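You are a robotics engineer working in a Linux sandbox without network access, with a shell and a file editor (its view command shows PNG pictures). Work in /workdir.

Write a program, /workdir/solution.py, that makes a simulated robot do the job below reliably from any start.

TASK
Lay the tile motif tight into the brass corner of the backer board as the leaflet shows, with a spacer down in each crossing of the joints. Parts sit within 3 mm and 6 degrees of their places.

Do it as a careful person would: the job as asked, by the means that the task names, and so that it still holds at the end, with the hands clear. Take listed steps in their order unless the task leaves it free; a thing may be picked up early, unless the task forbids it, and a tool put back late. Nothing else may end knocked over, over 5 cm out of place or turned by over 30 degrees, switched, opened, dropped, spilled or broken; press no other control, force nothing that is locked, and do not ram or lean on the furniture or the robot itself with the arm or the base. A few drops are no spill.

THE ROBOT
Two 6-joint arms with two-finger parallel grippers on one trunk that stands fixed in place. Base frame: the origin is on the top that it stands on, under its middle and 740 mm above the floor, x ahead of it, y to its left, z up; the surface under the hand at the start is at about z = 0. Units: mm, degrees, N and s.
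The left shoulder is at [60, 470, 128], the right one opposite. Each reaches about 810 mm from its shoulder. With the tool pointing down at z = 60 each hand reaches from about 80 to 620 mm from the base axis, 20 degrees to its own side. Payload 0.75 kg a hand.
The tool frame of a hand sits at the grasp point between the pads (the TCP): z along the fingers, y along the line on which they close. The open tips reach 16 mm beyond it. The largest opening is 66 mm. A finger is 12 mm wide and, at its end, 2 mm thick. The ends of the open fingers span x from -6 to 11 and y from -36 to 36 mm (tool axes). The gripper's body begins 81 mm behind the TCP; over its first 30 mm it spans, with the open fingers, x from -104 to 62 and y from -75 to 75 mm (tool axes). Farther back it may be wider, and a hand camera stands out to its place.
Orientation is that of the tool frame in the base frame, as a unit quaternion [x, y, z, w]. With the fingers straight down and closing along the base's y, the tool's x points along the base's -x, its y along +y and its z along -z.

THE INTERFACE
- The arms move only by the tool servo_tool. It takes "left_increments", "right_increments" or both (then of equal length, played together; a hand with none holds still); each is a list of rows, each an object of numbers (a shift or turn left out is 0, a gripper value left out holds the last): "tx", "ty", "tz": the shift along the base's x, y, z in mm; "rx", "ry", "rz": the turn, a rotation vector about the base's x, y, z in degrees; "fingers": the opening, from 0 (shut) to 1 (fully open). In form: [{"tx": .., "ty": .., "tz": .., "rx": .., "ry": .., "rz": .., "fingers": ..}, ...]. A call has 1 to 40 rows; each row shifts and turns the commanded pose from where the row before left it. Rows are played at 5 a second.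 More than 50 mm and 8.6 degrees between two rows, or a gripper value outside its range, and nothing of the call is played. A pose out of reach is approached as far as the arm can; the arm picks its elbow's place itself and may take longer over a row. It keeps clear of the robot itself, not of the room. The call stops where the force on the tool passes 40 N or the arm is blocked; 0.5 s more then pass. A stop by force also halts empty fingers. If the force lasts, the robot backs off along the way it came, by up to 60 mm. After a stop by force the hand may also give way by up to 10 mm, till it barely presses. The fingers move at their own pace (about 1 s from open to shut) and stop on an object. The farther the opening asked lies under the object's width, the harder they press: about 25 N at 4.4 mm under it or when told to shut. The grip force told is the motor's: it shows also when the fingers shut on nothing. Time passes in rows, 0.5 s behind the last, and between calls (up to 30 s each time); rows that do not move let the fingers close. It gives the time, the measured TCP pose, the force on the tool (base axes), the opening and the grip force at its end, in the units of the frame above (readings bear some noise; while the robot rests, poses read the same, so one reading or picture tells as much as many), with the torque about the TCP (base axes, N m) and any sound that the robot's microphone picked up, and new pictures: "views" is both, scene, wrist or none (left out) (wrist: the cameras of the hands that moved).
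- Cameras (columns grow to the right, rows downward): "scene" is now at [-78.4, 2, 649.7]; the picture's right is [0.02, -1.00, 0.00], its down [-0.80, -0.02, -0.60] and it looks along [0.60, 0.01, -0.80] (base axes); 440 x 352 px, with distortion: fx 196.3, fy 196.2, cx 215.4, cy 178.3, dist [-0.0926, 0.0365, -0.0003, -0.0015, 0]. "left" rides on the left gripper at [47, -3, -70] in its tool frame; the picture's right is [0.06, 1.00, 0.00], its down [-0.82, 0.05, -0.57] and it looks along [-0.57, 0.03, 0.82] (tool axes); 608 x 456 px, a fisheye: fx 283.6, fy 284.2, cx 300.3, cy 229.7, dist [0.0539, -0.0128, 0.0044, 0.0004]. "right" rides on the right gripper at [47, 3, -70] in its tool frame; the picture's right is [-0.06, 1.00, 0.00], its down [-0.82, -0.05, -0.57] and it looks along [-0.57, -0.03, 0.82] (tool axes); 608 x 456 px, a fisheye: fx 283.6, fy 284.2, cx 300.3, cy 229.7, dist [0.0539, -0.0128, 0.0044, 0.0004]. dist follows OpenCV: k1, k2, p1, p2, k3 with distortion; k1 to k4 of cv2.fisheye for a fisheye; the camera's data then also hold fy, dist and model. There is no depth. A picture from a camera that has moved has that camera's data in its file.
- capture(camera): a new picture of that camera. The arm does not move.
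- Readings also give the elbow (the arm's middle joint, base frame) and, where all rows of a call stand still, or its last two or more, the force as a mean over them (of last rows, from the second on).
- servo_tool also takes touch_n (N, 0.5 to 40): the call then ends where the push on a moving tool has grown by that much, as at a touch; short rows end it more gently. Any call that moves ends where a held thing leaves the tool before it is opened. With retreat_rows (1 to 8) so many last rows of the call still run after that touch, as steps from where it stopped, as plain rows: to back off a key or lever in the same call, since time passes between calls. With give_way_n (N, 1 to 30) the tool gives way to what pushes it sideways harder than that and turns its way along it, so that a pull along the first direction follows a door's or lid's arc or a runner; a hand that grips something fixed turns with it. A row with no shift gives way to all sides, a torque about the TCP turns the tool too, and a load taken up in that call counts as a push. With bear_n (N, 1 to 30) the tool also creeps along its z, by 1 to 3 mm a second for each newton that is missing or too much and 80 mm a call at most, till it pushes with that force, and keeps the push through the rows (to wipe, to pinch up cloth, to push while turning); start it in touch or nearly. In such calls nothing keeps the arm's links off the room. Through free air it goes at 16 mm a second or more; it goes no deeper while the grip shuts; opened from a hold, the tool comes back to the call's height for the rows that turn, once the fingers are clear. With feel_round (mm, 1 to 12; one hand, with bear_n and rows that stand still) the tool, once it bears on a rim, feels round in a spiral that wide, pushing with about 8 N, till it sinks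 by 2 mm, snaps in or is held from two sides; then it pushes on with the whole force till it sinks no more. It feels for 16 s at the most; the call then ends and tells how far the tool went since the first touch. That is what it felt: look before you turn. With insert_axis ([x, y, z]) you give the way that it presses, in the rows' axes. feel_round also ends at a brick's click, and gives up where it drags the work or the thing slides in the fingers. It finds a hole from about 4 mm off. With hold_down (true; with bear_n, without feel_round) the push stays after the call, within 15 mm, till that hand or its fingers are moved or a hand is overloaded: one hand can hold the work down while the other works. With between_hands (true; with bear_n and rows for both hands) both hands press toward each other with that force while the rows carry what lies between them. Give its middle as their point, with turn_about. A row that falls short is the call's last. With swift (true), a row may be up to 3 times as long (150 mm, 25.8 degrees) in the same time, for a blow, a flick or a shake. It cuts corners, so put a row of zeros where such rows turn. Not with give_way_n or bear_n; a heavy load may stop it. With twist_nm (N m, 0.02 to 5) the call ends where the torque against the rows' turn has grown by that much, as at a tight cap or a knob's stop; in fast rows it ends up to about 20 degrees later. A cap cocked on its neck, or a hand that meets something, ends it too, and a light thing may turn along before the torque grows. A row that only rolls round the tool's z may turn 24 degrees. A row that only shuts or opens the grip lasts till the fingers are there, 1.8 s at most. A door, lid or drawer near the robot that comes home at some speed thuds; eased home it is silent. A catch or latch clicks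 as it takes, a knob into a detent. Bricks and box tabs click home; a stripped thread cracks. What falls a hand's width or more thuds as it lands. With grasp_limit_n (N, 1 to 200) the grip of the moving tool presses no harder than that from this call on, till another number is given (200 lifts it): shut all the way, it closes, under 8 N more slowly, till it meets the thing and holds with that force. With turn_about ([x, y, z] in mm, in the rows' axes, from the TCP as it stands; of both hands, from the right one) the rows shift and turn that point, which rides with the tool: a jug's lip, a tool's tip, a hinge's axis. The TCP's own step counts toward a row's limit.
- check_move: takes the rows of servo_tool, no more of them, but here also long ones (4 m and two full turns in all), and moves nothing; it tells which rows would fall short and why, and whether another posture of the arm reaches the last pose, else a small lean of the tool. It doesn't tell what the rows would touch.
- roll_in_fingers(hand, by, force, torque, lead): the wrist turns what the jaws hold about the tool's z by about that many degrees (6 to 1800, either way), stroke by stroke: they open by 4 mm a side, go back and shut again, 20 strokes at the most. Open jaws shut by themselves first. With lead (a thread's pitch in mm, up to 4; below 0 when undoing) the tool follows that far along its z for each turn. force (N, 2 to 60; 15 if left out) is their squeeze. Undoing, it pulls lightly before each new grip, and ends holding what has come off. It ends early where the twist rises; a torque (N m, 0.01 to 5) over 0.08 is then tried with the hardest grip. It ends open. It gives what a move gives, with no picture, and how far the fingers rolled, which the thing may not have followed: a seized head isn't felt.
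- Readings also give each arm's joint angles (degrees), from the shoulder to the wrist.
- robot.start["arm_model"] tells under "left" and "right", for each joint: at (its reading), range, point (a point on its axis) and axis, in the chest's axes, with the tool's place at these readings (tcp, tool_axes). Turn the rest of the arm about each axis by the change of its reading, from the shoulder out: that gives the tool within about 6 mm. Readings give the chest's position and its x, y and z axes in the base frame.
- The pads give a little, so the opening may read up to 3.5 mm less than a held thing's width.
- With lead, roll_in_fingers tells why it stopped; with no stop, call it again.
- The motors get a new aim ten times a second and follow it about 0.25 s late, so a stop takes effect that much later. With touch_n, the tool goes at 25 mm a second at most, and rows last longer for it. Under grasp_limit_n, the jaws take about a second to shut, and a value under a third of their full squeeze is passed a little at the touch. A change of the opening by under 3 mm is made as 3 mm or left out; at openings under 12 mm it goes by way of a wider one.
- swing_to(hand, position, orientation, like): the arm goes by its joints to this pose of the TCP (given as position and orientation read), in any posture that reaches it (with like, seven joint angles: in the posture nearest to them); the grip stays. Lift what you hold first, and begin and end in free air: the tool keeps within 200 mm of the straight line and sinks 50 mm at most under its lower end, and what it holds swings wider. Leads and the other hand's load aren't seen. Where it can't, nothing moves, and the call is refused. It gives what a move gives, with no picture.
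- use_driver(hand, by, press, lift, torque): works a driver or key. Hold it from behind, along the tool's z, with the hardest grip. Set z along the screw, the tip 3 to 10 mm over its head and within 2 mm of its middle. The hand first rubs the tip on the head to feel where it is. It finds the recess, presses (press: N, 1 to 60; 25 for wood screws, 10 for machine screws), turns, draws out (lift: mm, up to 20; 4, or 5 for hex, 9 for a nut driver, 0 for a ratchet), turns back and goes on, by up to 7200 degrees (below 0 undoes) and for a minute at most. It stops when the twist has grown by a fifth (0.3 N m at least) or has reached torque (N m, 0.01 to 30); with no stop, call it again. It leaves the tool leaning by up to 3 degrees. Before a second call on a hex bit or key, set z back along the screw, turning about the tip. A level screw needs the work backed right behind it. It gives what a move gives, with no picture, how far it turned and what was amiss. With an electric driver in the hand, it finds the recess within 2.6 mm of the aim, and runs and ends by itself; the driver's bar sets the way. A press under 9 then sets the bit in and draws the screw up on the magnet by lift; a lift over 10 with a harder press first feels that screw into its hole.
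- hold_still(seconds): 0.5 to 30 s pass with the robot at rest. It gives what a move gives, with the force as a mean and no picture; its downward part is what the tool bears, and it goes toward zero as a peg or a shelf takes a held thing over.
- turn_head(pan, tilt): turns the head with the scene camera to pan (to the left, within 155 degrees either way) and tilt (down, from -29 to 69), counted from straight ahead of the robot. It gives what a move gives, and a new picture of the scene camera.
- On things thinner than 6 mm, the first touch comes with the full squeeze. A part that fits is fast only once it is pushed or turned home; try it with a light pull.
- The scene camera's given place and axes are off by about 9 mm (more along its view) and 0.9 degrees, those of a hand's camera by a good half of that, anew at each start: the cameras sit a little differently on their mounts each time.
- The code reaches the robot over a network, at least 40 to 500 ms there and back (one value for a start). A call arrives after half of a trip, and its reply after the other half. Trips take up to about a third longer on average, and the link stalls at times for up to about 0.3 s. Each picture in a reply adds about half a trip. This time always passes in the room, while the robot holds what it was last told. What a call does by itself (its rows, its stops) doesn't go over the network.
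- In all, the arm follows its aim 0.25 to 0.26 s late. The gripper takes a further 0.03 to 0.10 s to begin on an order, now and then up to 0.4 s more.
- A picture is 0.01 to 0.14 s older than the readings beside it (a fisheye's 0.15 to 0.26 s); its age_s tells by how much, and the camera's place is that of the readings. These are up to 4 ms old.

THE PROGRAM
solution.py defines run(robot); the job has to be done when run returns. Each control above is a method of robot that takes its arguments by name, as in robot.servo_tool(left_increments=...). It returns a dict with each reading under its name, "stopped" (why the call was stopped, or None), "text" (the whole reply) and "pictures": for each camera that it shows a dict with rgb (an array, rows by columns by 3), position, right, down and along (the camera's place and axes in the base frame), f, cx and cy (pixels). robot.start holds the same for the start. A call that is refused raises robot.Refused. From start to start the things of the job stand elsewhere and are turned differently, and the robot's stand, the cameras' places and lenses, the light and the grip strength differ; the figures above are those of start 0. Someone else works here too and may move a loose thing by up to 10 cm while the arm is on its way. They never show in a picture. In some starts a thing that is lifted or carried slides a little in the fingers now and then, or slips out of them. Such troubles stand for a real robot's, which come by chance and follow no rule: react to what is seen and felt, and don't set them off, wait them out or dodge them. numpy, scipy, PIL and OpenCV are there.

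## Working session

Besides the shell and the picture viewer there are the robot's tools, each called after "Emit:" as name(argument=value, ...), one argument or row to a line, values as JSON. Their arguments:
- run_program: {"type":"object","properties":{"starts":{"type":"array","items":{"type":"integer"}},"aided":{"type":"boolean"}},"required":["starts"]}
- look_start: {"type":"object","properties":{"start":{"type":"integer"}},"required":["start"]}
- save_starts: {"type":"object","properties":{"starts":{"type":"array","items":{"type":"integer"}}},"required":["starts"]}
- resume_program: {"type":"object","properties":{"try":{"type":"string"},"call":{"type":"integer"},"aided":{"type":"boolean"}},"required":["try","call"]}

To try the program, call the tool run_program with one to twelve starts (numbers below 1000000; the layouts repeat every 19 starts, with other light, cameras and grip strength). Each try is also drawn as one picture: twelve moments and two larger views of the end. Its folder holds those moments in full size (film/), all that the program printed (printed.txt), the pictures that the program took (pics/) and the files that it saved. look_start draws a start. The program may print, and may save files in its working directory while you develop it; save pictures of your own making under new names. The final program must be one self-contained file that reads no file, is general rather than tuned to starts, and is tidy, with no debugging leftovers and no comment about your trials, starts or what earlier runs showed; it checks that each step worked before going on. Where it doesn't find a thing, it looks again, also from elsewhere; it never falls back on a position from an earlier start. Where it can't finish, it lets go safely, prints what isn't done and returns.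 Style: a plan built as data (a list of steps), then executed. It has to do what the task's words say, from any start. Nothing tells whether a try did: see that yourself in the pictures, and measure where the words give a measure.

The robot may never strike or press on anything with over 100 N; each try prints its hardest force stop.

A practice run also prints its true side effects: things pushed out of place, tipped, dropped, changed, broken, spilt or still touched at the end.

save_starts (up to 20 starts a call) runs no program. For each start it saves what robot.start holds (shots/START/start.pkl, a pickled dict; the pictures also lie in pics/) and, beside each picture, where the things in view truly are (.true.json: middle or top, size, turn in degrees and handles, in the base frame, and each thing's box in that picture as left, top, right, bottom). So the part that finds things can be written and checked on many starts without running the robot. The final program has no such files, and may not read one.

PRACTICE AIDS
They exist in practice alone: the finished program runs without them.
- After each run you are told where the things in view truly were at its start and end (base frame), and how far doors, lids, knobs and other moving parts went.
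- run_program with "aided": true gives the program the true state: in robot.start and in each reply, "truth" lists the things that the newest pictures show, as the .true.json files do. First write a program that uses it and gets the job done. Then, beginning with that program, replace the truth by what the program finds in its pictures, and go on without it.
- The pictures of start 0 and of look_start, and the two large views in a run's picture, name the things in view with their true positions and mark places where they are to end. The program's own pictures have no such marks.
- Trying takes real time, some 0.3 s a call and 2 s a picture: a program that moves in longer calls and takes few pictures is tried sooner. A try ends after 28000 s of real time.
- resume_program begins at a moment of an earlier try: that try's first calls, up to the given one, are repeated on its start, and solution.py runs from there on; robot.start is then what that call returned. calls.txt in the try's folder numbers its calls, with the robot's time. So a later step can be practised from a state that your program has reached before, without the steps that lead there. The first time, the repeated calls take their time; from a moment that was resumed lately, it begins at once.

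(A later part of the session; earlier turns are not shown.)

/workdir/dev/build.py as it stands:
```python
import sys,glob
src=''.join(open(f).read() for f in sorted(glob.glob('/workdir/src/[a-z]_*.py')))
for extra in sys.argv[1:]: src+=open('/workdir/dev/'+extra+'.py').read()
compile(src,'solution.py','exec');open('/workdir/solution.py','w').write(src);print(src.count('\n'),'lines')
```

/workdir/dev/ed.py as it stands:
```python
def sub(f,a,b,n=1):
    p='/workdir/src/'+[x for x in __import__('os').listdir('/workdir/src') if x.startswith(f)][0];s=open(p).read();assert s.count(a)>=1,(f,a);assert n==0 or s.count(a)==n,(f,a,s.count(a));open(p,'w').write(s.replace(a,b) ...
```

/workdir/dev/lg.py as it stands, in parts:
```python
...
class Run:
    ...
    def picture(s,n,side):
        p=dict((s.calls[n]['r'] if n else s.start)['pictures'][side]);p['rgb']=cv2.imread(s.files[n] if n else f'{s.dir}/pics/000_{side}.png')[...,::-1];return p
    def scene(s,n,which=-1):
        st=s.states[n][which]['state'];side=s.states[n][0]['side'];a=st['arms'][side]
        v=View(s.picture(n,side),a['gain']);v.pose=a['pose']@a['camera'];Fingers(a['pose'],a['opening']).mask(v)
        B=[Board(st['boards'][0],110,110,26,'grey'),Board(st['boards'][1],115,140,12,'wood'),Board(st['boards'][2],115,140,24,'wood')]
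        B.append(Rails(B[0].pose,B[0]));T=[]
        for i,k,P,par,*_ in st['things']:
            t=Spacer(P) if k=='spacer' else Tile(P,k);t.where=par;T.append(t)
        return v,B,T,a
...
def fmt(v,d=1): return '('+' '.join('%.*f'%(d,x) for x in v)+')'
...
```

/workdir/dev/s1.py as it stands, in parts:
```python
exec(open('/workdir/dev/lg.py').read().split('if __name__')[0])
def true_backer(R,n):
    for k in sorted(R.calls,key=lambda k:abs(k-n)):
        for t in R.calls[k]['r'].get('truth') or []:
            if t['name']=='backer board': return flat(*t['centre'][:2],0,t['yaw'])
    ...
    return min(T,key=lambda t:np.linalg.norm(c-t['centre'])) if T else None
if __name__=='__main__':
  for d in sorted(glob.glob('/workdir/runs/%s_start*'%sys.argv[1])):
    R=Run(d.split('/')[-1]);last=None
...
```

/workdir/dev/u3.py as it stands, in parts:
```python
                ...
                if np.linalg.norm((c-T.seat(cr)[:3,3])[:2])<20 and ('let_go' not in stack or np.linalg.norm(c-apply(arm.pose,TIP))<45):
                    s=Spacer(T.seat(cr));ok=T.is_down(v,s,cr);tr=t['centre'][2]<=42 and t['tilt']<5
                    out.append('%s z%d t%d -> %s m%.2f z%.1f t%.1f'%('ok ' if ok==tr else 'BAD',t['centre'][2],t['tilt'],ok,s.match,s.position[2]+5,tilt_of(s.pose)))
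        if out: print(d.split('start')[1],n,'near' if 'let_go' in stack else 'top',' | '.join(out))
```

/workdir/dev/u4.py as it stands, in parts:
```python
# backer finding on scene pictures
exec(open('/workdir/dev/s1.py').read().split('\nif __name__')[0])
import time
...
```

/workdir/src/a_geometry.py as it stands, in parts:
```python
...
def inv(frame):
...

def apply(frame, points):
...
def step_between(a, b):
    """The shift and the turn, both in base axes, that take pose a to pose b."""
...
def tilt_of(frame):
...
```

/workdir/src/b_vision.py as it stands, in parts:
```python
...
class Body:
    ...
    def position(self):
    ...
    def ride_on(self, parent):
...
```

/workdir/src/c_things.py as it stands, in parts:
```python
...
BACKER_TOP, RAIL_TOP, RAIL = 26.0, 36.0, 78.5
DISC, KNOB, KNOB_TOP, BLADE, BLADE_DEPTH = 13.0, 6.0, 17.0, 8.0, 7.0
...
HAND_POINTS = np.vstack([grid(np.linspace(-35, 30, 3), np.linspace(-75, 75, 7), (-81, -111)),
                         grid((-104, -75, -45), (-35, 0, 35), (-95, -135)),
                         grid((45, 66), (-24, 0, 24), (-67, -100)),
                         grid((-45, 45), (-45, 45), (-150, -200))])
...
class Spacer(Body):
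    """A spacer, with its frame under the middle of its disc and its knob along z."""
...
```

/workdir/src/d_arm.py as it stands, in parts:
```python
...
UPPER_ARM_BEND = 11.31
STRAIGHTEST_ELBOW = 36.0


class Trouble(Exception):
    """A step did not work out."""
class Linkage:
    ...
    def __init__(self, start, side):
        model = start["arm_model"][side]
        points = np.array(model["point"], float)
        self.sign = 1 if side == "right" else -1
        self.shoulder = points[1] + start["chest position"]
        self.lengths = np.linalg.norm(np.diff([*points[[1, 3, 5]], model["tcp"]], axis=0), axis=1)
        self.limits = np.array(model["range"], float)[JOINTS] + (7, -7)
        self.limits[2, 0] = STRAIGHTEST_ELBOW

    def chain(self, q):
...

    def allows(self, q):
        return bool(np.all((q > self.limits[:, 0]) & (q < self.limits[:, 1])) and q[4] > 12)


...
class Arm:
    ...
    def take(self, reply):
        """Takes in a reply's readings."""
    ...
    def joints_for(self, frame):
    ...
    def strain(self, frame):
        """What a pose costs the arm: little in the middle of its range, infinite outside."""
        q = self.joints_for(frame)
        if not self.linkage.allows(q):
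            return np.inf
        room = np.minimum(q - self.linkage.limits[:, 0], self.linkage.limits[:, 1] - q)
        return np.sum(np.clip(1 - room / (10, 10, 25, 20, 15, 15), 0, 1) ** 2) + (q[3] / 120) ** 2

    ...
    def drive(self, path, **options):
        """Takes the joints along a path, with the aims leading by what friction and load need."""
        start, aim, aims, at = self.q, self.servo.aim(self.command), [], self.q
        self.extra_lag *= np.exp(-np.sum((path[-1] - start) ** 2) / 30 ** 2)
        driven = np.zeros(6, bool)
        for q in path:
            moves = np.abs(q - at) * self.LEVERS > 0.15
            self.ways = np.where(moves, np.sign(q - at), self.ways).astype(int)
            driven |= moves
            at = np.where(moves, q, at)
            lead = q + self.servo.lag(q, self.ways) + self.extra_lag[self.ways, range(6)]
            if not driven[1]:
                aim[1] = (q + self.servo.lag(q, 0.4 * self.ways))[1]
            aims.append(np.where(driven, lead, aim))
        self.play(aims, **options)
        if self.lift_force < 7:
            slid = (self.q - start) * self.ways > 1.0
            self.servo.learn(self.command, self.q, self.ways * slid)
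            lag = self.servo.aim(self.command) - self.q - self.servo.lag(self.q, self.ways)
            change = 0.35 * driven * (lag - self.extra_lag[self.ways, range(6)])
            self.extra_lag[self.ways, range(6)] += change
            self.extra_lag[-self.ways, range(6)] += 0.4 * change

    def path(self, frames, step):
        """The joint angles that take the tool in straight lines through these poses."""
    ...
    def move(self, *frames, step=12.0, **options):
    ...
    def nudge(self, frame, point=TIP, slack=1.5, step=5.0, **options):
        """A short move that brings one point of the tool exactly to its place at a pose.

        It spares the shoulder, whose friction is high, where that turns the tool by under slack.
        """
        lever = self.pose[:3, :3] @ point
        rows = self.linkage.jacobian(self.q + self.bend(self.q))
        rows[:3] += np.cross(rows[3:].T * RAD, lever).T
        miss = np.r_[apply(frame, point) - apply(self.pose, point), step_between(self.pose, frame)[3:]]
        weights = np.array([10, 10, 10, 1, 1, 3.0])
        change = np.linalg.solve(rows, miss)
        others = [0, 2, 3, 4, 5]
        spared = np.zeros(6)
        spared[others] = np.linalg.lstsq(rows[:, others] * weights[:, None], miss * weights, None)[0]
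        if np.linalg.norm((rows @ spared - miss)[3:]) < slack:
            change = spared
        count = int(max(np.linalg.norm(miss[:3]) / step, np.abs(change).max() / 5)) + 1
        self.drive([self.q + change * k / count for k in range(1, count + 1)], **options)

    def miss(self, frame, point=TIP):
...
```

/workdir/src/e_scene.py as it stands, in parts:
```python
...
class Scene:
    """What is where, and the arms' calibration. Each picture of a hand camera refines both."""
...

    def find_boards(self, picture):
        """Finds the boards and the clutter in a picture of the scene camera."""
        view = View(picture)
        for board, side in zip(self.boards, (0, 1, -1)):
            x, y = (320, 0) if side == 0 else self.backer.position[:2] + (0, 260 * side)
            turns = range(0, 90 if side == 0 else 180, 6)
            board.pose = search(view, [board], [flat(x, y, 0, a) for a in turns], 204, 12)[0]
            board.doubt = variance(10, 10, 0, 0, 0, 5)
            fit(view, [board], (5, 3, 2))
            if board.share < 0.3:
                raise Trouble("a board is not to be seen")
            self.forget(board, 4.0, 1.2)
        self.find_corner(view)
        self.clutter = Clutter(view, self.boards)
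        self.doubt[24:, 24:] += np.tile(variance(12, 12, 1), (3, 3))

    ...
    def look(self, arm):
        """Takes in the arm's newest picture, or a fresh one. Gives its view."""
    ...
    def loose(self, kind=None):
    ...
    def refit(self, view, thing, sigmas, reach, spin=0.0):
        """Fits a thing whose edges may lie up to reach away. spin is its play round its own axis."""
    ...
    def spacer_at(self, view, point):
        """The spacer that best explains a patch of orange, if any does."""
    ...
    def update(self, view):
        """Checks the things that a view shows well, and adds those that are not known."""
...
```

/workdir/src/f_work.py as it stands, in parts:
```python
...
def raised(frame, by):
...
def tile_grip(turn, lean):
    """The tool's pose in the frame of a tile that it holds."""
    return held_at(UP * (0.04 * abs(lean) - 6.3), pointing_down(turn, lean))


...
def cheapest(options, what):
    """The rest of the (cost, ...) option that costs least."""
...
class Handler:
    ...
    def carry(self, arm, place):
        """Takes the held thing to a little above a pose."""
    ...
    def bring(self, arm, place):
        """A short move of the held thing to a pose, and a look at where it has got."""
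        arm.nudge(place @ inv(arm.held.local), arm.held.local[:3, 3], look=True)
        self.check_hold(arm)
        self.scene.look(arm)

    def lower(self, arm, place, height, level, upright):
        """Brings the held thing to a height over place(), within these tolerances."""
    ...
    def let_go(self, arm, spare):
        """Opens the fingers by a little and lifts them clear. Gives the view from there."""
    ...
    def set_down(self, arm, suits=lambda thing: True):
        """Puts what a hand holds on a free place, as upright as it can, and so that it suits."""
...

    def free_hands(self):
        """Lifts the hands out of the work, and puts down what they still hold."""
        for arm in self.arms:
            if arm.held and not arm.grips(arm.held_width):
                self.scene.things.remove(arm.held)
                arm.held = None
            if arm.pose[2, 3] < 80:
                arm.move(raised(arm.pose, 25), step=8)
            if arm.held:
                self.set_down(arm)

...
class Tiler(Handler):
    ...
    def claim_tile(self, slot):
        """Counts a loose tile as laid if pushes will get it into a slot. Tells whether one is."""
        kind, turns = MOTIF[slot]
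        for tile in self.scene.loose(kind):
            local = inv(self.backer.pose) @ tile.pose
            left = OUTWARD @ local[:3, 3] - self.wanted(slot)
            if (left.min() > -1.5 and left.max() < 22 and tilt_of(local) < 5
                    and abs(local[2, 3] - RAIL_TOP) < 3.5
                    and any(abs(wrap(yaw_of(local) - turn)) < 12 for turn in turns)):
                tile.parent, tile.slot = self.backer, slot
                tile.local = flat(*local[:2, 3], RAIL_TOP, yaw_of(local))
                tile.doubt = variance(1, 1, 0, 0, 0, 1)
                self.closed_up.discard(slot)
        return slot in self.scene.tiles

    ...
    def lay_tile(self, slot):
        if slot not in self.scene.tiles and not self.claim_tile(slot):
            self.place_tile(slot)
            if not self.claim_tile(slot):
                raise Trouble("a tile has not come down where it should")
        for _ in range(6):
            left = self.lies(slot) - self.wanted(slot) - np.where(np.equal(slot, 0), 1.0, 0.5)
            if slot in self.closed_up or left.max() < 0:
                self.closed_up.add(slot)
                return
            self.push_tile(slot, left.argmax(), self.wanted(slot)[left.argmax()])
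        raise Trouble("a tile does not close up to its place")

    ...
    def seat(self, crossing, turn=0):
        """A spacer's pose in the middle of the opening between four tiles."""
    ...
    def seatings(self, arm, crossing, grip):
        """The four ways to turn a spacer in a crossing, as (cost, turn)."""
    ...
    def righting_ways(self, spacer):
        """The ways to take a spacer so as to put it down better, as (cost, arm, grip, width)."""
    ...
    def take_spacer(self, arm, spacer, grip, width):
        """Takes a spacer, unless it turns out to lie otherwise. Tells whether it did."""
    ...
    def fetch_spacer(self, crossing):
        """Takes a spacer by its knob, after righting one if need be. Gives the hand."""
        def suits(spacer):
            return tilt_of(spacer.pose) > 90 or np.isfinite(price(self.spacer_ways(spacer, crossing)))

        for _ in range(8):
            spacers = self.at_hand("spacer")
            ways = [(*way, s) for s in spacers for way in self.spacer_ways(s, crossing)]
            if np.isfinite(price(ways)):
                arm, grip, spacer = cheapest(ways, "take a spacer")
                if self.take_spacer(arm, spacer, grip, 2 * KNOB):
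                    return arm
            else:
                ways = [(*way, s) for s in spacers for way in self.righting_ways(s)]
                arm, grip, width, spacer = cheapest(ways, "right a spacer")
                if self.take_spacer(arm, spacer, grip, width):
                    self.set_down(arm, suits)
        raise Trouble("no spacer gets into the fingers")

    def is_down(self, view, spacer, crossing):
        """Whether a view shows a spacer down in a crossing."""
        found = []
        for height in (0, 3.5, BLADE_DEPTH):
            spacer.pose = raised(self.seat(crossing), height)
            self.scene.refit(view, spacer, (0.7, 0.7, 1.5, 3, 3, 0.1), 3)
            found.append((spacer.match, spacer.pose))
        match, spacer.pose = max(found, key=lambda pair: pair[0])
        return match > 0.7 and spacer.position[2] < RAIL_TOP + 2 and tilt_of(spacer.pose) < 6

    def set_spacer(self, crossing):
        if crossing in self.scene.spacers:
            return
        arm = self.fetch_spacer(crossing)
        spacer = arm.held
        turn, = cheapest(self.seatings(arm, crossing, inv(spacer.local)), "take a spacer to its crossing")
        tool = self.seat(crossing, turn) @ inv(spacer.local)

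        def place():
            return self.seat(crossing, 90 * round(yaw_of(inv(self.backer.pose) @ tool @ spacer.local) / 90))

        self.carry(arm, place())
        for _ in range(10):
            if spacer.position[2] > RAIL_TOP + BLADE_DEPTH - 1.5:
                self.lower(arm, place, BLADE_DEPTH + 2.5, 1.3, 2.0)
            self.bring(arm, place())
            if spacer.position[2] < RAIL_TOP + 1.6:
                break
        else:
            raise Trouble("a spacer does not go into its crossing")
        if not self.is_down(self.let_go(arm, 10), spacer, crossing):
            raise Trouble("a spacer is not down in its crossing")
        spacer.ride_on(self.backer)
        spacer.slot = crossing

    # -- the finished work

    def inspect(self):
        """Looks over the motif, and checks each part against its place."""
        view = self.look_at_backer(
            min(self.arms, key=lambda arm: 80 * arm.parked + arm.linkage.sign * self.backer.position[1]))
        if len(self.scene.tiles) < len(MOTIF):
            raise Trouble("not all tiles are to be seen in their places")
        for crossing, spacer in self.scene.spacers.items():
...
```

```bash
cd /workdir && sed -i 's/np.tile(variance(12, 12, 1), (3, 3))/np.tile(variance(15, 12, 1), (3, 3))/' src/e_scene.py && cat > dev/u5.py <<'E'
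# replays the first survey of logged runs with the current code
exec(open('/workdir/dev/s1.py').read().split('\nif __name__')[0])
def replay(R,last=40):
    class Rb: start=dict(R.start,pictures={d:R.picture(0,d) for d in('left','right')})
    sc=Scene(Rb);out=[]
    for n,l in R.calls.items():
        if l['stack'][0] not in('free_hands','find_boards','survey') or n>last: break
        if l['name']=='capture': sc.find_boards(R.picture(n,'scene'));continue
        arm=sc.arms['right_increments' in l['kw']]
        arm.take(dict(l['r'],pictures={arm.side:R.picture(n,arm.side)} if n in R.files else None))
        if n in R.files:
            v=sc.look(arm);out.append('%d/%d'%tuple(np.sum([(b.seen,b.expected) for b in sc.fixtures],0)));sc.update(v)
    return sc,out,n
if __name__=='__main__':
  for d in sorted(glob.glob('/workdir/runs/%s_start*'%sys.argv[1]))[int(sys.argv[2])::2]:
    R=Run(d.split('/')[-1]);sc,out,n=replay(R);T=true_backer(R,n);P=T@inv(sc.backer.pose)
    truth={(t['name'],tuple(t['centre'])):t for k in range(1,n) for t in R.calls[k]['r'].get('truth') or [] if t['name'].endswith((' tile','spacer'))}
    E=[]
    for t in sc.things:
        c=apply(P@t.pose,(0,0,5 if t.kind=='spacer' else -5));u=min(truth.values(),key=lambda u:np.linalg.norm(c-u['centre']));e=np.linalg.norm(c-u['centre'])
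        if e>6 or abs(tilt_of(t.pose)-u['tilt'])>8: E.append('%s e%.0f t%.0f/%d'%(t.kind,e,tilt_of(t.pose),u['tilt']))
    print(d[-7:],' '.join(out),fmt((sc.backer.position-T[:3,3])[:2],0),'tiles',sum(t.kind!='spacer' for t in sc.things),'sp',len(sc.loose('spacer')),E)
E
(python3 dev/u5.py 009 0 > /tmp/a.txt 2>&1 & python3 dev/u5.py 009 1 > /tmp/b.txt 2>&1; wait); cat /tmp/a.txt /tmp/b.txt
```

```text
_start0 338/354 223/230 266/291 169/169 386/400 151/187 160/182 81/82 (-1 -5) tiles 9 sp 4 ['spacer e10 t55/44', 'blue e13 t0/0', 'corner e11 t0/0', 'teal e9 t0/0', 'spacer e14 t0/0', 'spacer e14 t0/0', 'spacer e17 t54/54']
start10 368/406 198/209 170/189 131/131 275/300 170/226 176/199 85/90 (6 -1) tiles 9 sp 4 ['blue e6 t0/0']
_start2 298/312 164/197 128/162 123/152 277/327 128/196 169/180 110/139 (5 -7) tiles 9 sp 4 ['blue e7 t0/0', 'spacer e10 t0/0', 'spacer e6 t0/0', 'spacer e7 t0/0', 'corner e11 t0/0', 'yellow e7 t0/0', 'blue e9 t0/0', 'corner e9 t20/15', 'corner e8 t0/0', 'teal e8 t0/0']
_start4 334/342 241/274 178/200 167/169 322/390 165/183 163/171 84/86 22/23 14/14 23/23 209/220 207/209 323/358 388/416 70/71 (-5 -0) tiles 9 sp 4 ['spacer e7 t0/0', 'spacer e3 t45/0']
_start6 283/304 204/228 196/197 86/86 331/363 173/199 165/173 101/104 (-7 -5) tiles 9 sp 4 ['corner e13 t0/0', 'teal e12 t0/0', 'spacer e14 t1/0', 'spacer e15 t1/0', 'spacer e13 t116/116', 'spacer e14 t44/44', 'yellow e10 t22/25', 'blue e8 t0/0']
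_start8 389/423 187/225 196/205 142/143 317/349 159/241 121/153 112/115 34/36 30/34 38/39 219/236 282/307 312/384 358/360 42/43 (-4 -1) tiles 9 sp 4 ['spacer e8 t2/0']
_start1 340/374 167/196 126/138 153/155 324/365 143/188 183/185 135/152 (0 -4) tiles 9 sp 4 ['spacer e8 t0/0', 'spacer e9 t44/0']
start12 337/387 162/174 158/167 102/104 339/372 203/231 223/255 113/118 (-4 -6) tiles 9 sp 4 []
_start3 332/334 167/178 151/153 85/85 298/323 211/240 244/281 138/149 (-3 -3) tiles 9 sp 4 ['blue e12 t0/0', 'corner e11 t0/0', 'teal e9 t0/0', 'spacer e14 t1/0', 'spacer e12 t0/0', 'spacer e20 t1/0', 'spacer e14 t0/0']
_start5 354/385 151/206 121/149 129/129 317/350 164/209 180/207 101/114 (6 2) tiles 9 sp 4 ['blue e15 t0/0', 'corner e14 t0/0', 'teal e15 t5/0', 'spacer e3 t45/180', 'yellow e4 t24/16']
_start7 356/363 162/205 149/159 162/163 314/324 149/190 183/193 150/155 (-7 -1) tiles 9 sp 4 ['spacer e11 t44/0', 'spacer e4 t116/44']
_start9 343/363 163/170 132/135 93/94 363/390 213/235 246/281 116/131 (3 -3) tiles 9 sp 4 ['spacer e7 t116/116', 'spacer e3 t44/0']
```

```bash
cd /workdir && python3 - <<'E'
exec(open('/workdir/dev/ed.py').read())
s=open('src/f_work.py').read()
a=s.index('    def is_down');b=s.index('    # -- the finished work')
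s=s[:a]+'''    def is_down(self, view, spacer, crossing):
        """Whether a spacer that is down in a crossing suits a view as well as any other."""
        sunk, raised_one = Spacer(self.seat(crossing)), Spacer(raised(self.seat(crossing), 4))
        self.scene.things.remove(spacer)
        for guess in (sunk, raised_one):
            self.scene.refit(view, guess, (0.8, 0.8, 0.5, 2, 2, 0.1), 3)
        rival = max(raised_one, self.scene.spacer_at(view, sunk.position) or sunk, key=lambda s: s.match)
        down = sunk.match > max(0.7, rival.match - 0.05)
        spacer.pose = (sunk if down else rival).pose
        self.scene.things.append(spacer)
        self.dbg=(sunk.match,raised_one.match,rival.match)
        return down

    def sink(self, arm, seat):
        """Lets the held spacer down into seat(), lifting it again where it catches on a tile."""
        spacer, hover = arm.held, BLADE_DEPTH + 2.5
        for _ in range(8):
            self.lower(arm, seat, hover, 1.3, 2.0)
            for _ in range(3):
                self.bring(arm, seat())
                x, y, height = spacer.position - seat()[:3, 3]
                if np.hypot(x, y) > 3 or height > BLADE_DEPTH - 1.5:
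                    break
                if height < 1.6:
                    return
            arm.nudge(raised(arm.pose, hover - height))
        raise Trouble("a spacer does not go into its crossing")

    def set_spacer(self, crossing):
        if crossing in self.scene.spacers:
            return
        arm, turn = self.fetch_spacer(crossing)
        spacer = arm.held
        self.carry(arm, self.seat(crossing, turn))
        self.sink(arm, lambda: self.seat(crossing, turn))
        if not self.is_down(self.let_go(arm, 10), spacer, crossing):
            raise Trouble("a spacer is not down in its crossing")
        spacer.ride_on(self.backer)
        spacer.slot = crossing

'''+s[b:]
open('src/f_work.py','w').write(s)
sub('f','''        """Takes a spacer by its knob, after righting one if need be. Gives the hand."""''','''        """Takes a spacer by its knob, after righting one if need be. Gives the hand and its seating."""''')
sub('f','''                if self.take_spacer(arm, spacer, grip, 2 * KNOB):
                    return arm
            else:
                ways = [(*way, s) for s in spacers for way in self.righting_ways(s)]
                arm, grip, width, spacer = cheapest(ways, "right a spacer")
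                if self.take_spacer(arm, spacer, grip, width):
                    self.set_down(arm, suits)
''','''                if self.take_spacer(arm, spacer, grip, 2 * KNOB):
                    cost, turn = min(self.seatings(arm, crossing, inv(spacer.local)))
                    if np.isfinite(cost):
                        return arm, turn
            else:
                ways = [(*way, s) for s in spacers for way in self.righting_ways(s)]
                arm, grip, width, spacer = cheapest(ways, "right a spacer")
                self.take_spacer(arm, spacer, grip, width)
            if arm.held:
                self.set_down(arm, suits)
''')
sub('d','''    def allows(self, q):
        return bool(np.all((q > self.limits[:, 0]) & (q < self.limits[:, 1])) and q[4] > 12)
''','''    def room(self, q):
        """How far each joint is from the end of its useful range."""
        return np.minimum(q - self.limits[:, 0], self.limits[:, 1] - q)
''')
sub('d','''        self.limits[2, 0] = STRAIGHTEST_ELBOW
''','''        self.limits[[2, 4], 0] = STRAIGHTEST_ELBOW, STRAIGHTEST_WRIST
''')
sub('d','''STRAIGHTEST_ELBOW = 36.0
''','''STRAIGHTEST_ELBOW, STRAIGHTEST_WRIST = 36.0, 12.0
''')
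sub('d','''        q = self.joints_for(frame)
        if not self.linkage.allows(q):
            return np.inf
        room = np.minimum(q - self.linkage.limits[:, 0], self.linkage.limits[:, 1] - q)
''','''        q = self.joints_for(frame)
        room = self.linkage.room(q)
        if room.min() < 0:
            return np.inf
''')
sub('d','''        start, aim, aims, at =''','''        if np.any(self.linkage.room(path[-1]) < np.minimum(self.linkage.room(self.q) - 2, -OVERREACH)):
            raise Trouble(f"a pose is out of the {self.side} arm's range")
        start, aim, aims, at =''')
sub('d','''STRAIGHTEST_ELBOW, STRAIGHTEST_WRIST = 36.0, 12.0
''','''STRAIGHTEST_ELBOW, STRAIGHTEST_WRIST = 36.0, 12.0
OVERREACH = np.array([5, 5, 16, 5, 6, 5])
''')
sub('d','''        weights = np.array([10, 10, 10, 1, 1, 3.0])
''','''        if np.linalg.norm(miss[3:]) > 8:
            self.move(frame, step=step, **options)
            return
        weights = np.array([10, 10, 10, 1, 1, 3.0])
''')
sub('f','''        arm.nudge(place @ inv(arm.held.local), arm.held.local[:3, 3], look=True)
''','''        frame = place @ inv(arm.held.local)
        if np.linalg.norm(step_between(arm.pose, frame)[3:]) > 20 or self.scene.room(apply(frame, HAND_POINTS)) < 2:
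            raise Trouble(f"a {arm.held.kind} part has turned too far in the fingers")
        arm.nudge(frame, arm.held.local[:3, 3], look=True)
''')
sub('f','UP * (0.04 * abs(lean) - 6.3)','UP * (0.05 * abs(lean) - 7.3)')
sub('f','left.min() > -1.5','left.min() > -3')
sub('f','''            if slot in self.closed_up or left.max() < 0:
''','''            left[[(slot[0] + 1, slot[1]) in self.scene.tiles, (slot[0], slot[1] + 1) in self.scene.tiles]] = -1
            if slot in self.closed_up or left.max() < 0:
''')
E
sed -i "s/ok=T.is_down(v,s,cr)/sc.things.append(s);ok=T.is_down(v,s,cr);sc.things.remove(s)/; s/ok,s.match,s.position\[2\]+5,tilt_of(s.pose)))/ok,*T.dbg))/; s/m%.2f z%.1f t%.1f/%.2f %.2f %.2f/" dev/u3.py; python3 dev/u3.py 009 | head -42
```

```text
0 320 near ok  z48 t0 -> False 0.68 0.76 0.87
0 321 top ok  z48 t0 -> False 0.28 0.32 0.92
0 326 top ok  z48 t0 -> False 0.25 0.32 0.94
1 311 near ok  z41 t0 -> True 0.91 0.91 0.93
1 337 top ok  z41 t0 -> True 0.92 0.92 0.93
1 342 top ok  z41 t0 -> True 0.93 0.92 0.93
1 360 near ok  z41 t0 -> True 0.86 0.86 0.86
1 372 near ok  z41 t0 -> True 0.90 0.90 0.90
1 383 near ok  z41 t0 -> True 0.83 0.80 0.84
1 424 top ok  z41 t0 -> True 0.93 0.92 0.93 | ok  z41 t0 -> True 0.93 0.93 0.93 | ok  z41 t0 -> True 0.95 0.94 0.95 | ok  z41 t0 -> True 0.95 0.94 0.95
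10 242 near ok  z41 t0 -> True 0.89 0.88 0.89
10 280 top ok  z41 t0 -> True 0.92 0.92 0.92
10 285 top ok  z41 t0 -> True 0.92 0.91 0.91
10 302 near ok  z41 t0 -> True 0.87 0.86 0.87
10 323 near ok  z41 t0 -> True 0.90 0.88 0.90
10 346 near ok  z48 t0 -> False 0.73 0.72 0.89
10 347 top ok  z41 t0 -> True 0.93 0.92 0.93 | ok  z48 t0 -> False 0.26 0.28 0.96 | ok  z41 t0 -> True 0.91 0.91 0.91 | ok  z41 t0 -> True 0.94 0.93 0.94
10 352 top ok  z41 t0 -> True 0.92 0.91 0.92 | ok  z48 t0 -> False 0.24 0.30 0.94 | ok  z41 t0 -> True 0.93 0.92 0.93 | ok  z41 t0 -> True 0.94 0.92 0.94
10 377 near ok  z41 t0 -> True 0.89 0.87 0.89
10 419 top ok  z41 t0 -> True 0.93 0.91 0.93 | ok  z41 t0 -> True 0.94 0.92 0.95 | ok  z41 t0 -> True 0.92 0.90 0.92 | ok  z41 t0 -> True 0.93 0.92 0.93
12 349 near ok  z41 t0 -> True 0.90 0.78 0.90
12 359 near ok  z41 t0 -> True 0.88 0.88 0.89
12 384 top ok  z41 t0 -> True 0.92 0.89 0.90 | ok  z41 t0 -> True 0.92 0.92 0.92
12 389 top ok  z41 t0 -> True 0.90 0.88 0.90 | ok  z41 t0 -> True 0.92 0.91 0.92
12 411 top ok  z41 t0 -> True 0.92 0.90 0.92 | ok  z41 t0 -> True 0.92 0.91 0.93
12 416 top ok  z41 t0 -> True 0.91 0.89 0.92 | ok  z41 t0 -> True 0.92 0.90 0.92
12 429 top ok  z41 t0 -> True 0.92 0.90 0.92 | ok  z41 t0 -> True 0.92 0.91 0.92
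12 434 top ok  z41 t0 -> True 0.90 0.87 0.90 | ok  z41 t0 -> True 0.92 0.91 0.92
12 442 top ok  z41 t0 -> True 0.87 0.87 0.88 | ok  z41 t0 -> True 0.89 0.88 0.89
12 447 top ok  z41 t0 -> True 0.89 0.88 0.89 | ok  z41 t0 -> True 0.92 0.90 0.92
4 279 near ok  z41 t0 -> True 0.90 0.89 0.90
4 292 near ok  z48 t0 -> False 0.65 0.69 0.92
4 293 top ok  z48 t0 -> False 0.32 0.27 0.93 | ok  z41 t0 -> True 0.93 0.92 0.93
4 298 top ok  z48 t0 -> False 0.43 0.31 0.84 | ok  z41 t0 -> True 0.85 0.84 0.85
4 313 top ok  z41 t0 -> True 0.94 0.91 0.94
4 318 top ok  z41 t0 -> True 0.86 0.85 0.85
4 346 top ok  z41 t0 -> True 0.93 0.92 0.93
4 351 top ok  z41 t0 -> True 0.91 0.90 0.91
4 366 near ok  z48 t0 -> False 0.67 0.67 0.86
4 368 top ok  z48 t0 -> False 0.43 0.39 0.93 | ok  z41 t0 -> True 0.94 0.92 0.94
4 373 top ok  z48 t0 -> False 0.76 0.40 0.81 | ok  z41 t0 -> True 0.82 0.81 0.82
5 256 near ok  z41 t0 -> True 0.90 0.88 0.89
```

```bash
cd /workdir && python3 - <<'E'
exec(open('/workdir/dev/ed.py').read())
s=open('src/f_work.py').read()
a=s.index('        sunk, raised_one =');b=s.index('    def sink')
s=s[:a]+'''        self.scene.things.remove(spacer)
        sunk = Spacer(self.seat(crossing))
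        self.scene.refit(view, sunk, (0.8, 0.8, 0.5, 2, 2, 0.1), 3)
        rival = self.scene.spacer_at(view, sunk.position) or sunk
        down = sunk.match > max(0.7, rival.match - 0.04) and sunk.position[2] < RAIL_TOP + 2.4
        spacer.pose = (sunk if down else rival).pose
        self.scene.things.append(spacer)
        return down

'''+s[b:]
open('src/f_work.py','w').write(s)
E
sed -i "s/ok,\*T.dbg))/ok,s.position[2]-36,0,0))/" dev/u3.py; python3 dev/u3.py 009 | grep -c BAD;  python3 dev/u3.py 009 | grep -o 'True [-0-9.]*' | sort -k2 -n | tail -3; cat dev/mock.py | head -70; for i in 0 3 11 14; do python3 dev/mock.py $i | tail -2; done
```

```text
0
True 0.39
True 0.41
True 0.41
exec(open('/workdir/dev/dbg.py').read())
import time,traceback
class Fake:
    class Refused(Exception): pass
    def __init__(s,n):
        s.start=start_of(n);s.n=n;s.state={k:v for k,v in s.start.items() if k.startswith(('left_','right_'))};s.t=0;s.pics=0;s.calls=0
        s.sv={d:Servo(Linkage(s.start,d)) for d in('left','right')};s.cmd={d:reading(s.start,d) for d in s.sv};s.rng=np.random.default_rng(n)
    def capture(s,camera): return s.start
    def servo_tool(s,views=None,swift=False,**kw):
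        (k,rows),=kw.items();d=k.split('_')[0];assert 1<=len(rows)<=40,len(rows);s.calls+=1;s.t+=len(rows)*.2+.8;s.pics+=bool(views)
        q=np.array(s.state[d+'_joint angles'])[JOINTS];sv=s.sv[d]
        for r in rows:
            st=np.array([r[a] for a in('tx','ty','tz','rx','ry','rz')]);m=3 if swift else 1
            assert np.linalg.norm(st[:3])<50*m and np.linalg.norm(st[3:])<8.6*m,st
            s.cmd[d]=stepped(s.cmd[d],st);aim=sv.aim(s.cmd[d])
            q=np.clip(q,aim-sv.lag(q,np.ones(6)),aim-sv.lag(q,-np.ones(6)))
            q=np.clip(q,aim-sv.lag(q,np.ones(6)),aim-sv.lag(q,-np.ones(6)))
            if 'fingers' in r:
                o=r['fingers']*66;s.state[d+'_grip_force']=0
                if o==0: o=s.width-1;s.state[d+'_grip_force']=25
                s.state[d+'_opening']=o
        T=sv.linkage.tool(q);J=np.zeros(7);J[JOINTS]=q
        s.state.update({d+'_position':T[:3,3],d+'_orientation':Rotation.from_matrix(T[:3,:3]).as_quat(),d+'_joint angles':J})
        return dict(s.state,stopped=None,text='')
def setup(n,move=(0,0)):
    rb=Fake(n);w=Tiler(rb);sc=w.scene;T=truth_of(n);sc.find_boards(rb.start['pictures']['scene'])
    for b,nm in zip(sc.boards,('backer board','tile parts board','spacer parts board')):
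        t=[t for t in T if t['name']==nm]
        if t:b.pose=flat(*t[0]['centre'][:2],0,t[0]['yaw'])
    sc.backer.pose=shifted(sc.backer.pose,(*move,0))
    X=np.arange(68)[:,None]*5+300.;Y=np.arange(240)[None]*5-600.;sb=sc.boards[2].position;tb=sc.boards[1].position;fx=527 if max(sb[0],tb[0])>312 else 477;cy={4:-91,13:59,18:59}.get(n,9 if tb[1]>275 else -41)
    sc.clutter.depths=np.minimum(X-fx,np.where(Y<cy-150,Y-(cy-150),999));sc.clutter.places=np.array([b.position[:2] for b in sc.boards])
    plain=sorted([t for t in T if t['name']=='plain tile'],key=lambda t:t['centre'][1]);kinds=['teal','blue']+list(rb.rng.permutation(['teal','blue','yellow']))
    for t in T:
        c=np.array(t['centre'])
        if t['name'].endswith(' tile'):
            R=rot_z(t['yaw'])
            if t['tilt']:
                b=sc.boards[1];l=apply(inv(b.pose),c)[:2];ax=np.argmax(abs(l)-b.corners[2]);o=yaw_of(b.pose)+90*ax+180*(l[ax]<0);R=rot_z(o)@rot_y(t['tilt'])@rot_z(t['yaw']-o)
            sc.things.append(Tile(pose(c+5*R[:,2],R),'corner' if 'corner' in t['name'] else kinds[plain.index(t)]))
        if t['name']=='tile spacer':
            R=rot_z(rb.rng.uniform(0,360))@rot_y(t['tilt'])@rot_z(45*(t['tilt']==44));sc.things.append(Spacer(pose(c-5*R[:,2],R)))
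    while not w.all_known():
        ks=[t.kind for t in sc.things]
        for k,m in(('corner',4),('teal',2),('blue',2),('yellow',1),('spacer',4)):
            if ks.count(k)<m:
                p=apply(sc.boards[2 if k=='spacer' else 1].pose,(*rb.rng.uniform(-90,90,2),0))
                if all(t.distance(p+UP*20)>45 for t in sc.things): sc.things.append(Spacer(pose(p+UP*24)) if k=='spacer' else Tile(pose(p+UP*22),k))
    def look(arm):
        if arm.held: arm.held.match=1
        for t in sc.things:t.seen=t.expected=50
        return 1
    def locate(v,t):
        if t.kind=='spacer' and 20<tilt_of(t.pose)<70: t.pose=resting(t.vertices,rot_z(np.arctan2(t.pose[1,2],t.pose[0,2])/RAD)@rot_y(54.5),*t.position[:2],sc.support(t.position))
        elif t.kind=='spacer' and 70<tilt_of(t.pose)<150: t.pose=resting(t.vertices,rot_z(np.arctan2(t.pose[1,2],t.pose[0,2])/RAD)@rot_y(116),*t.position[:2],sc.support(t.position))
        elif t.kind!='spacer' and tilt_of(t.pose)<9: t.pose=flat(*t.position[:2],sc.support(t.position-UP*0)+10 if sc.backer.within(t.position)<0 else 36,yaw_of(t.pose))
        return True
    sc.look=look;sc.locate=locate;sc.update=lambda v:None;w.is_down=lambda *a:True;sc.find_boards=lambda p:None
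    co=w.close_on
    def close_on(arm,thing,grip,width):
        rb.width=width;rb.notes.append('%s%s%d'%(arm.side[0],thing.kind[0],tilt_of(thing.pose)));co(arm,thing,grip,width)
    rb.notes=[];w.close_on=close_on
    return rb,w
if __name__=='__main__':
  for a in sys.argv[1:]:
    n,*mv=map(int,a.split(','));rb,w=setup(n,mv or (0,0));t0=time.time()
    for step in PLAN:
        try: step[1](w,*step[2])
        except Trouble as e: print('  ',step[0],e);break
    print(a,'sim %.0f s, %d calls, %d pics, cpu %.0f'%(rb.t,rb.calls,rb.pics,time.time()-t0),' '.join(rb.notes))
0 sim 588 s, 304 calls, 190 pics, cpu 12 rc0 rt0 lc29 rb0 ly0 lb0 lc0 lt0 lc0 rs0 rs0 rs54 rs54
3 sim 595 s, 306 calls, 190 pics, cpu 14 lc0 lt19 rc0 lb21 ly0 rb0 lc0 rt0 lc0 ls0 rs0 rs0 rs0
11 sim 614 s, 315 calls, 197 pics, cpu 14 lc18 lt0 rc0 lb0 ly18 rb0 lc0 rt0 lc0 rs0 rs0 rs0 rs116 rs54
14 sim 598 s, 305 calls, 190 pics, cpu 13 lc0 lt19 rc0 lb18 ly0 rb0 lc0 rt0 lc19 rs0 rs0 rs0 rs0
```

```bash
cd /workdir && python3 dev/build.py harness
```

```text
2140 lines
```

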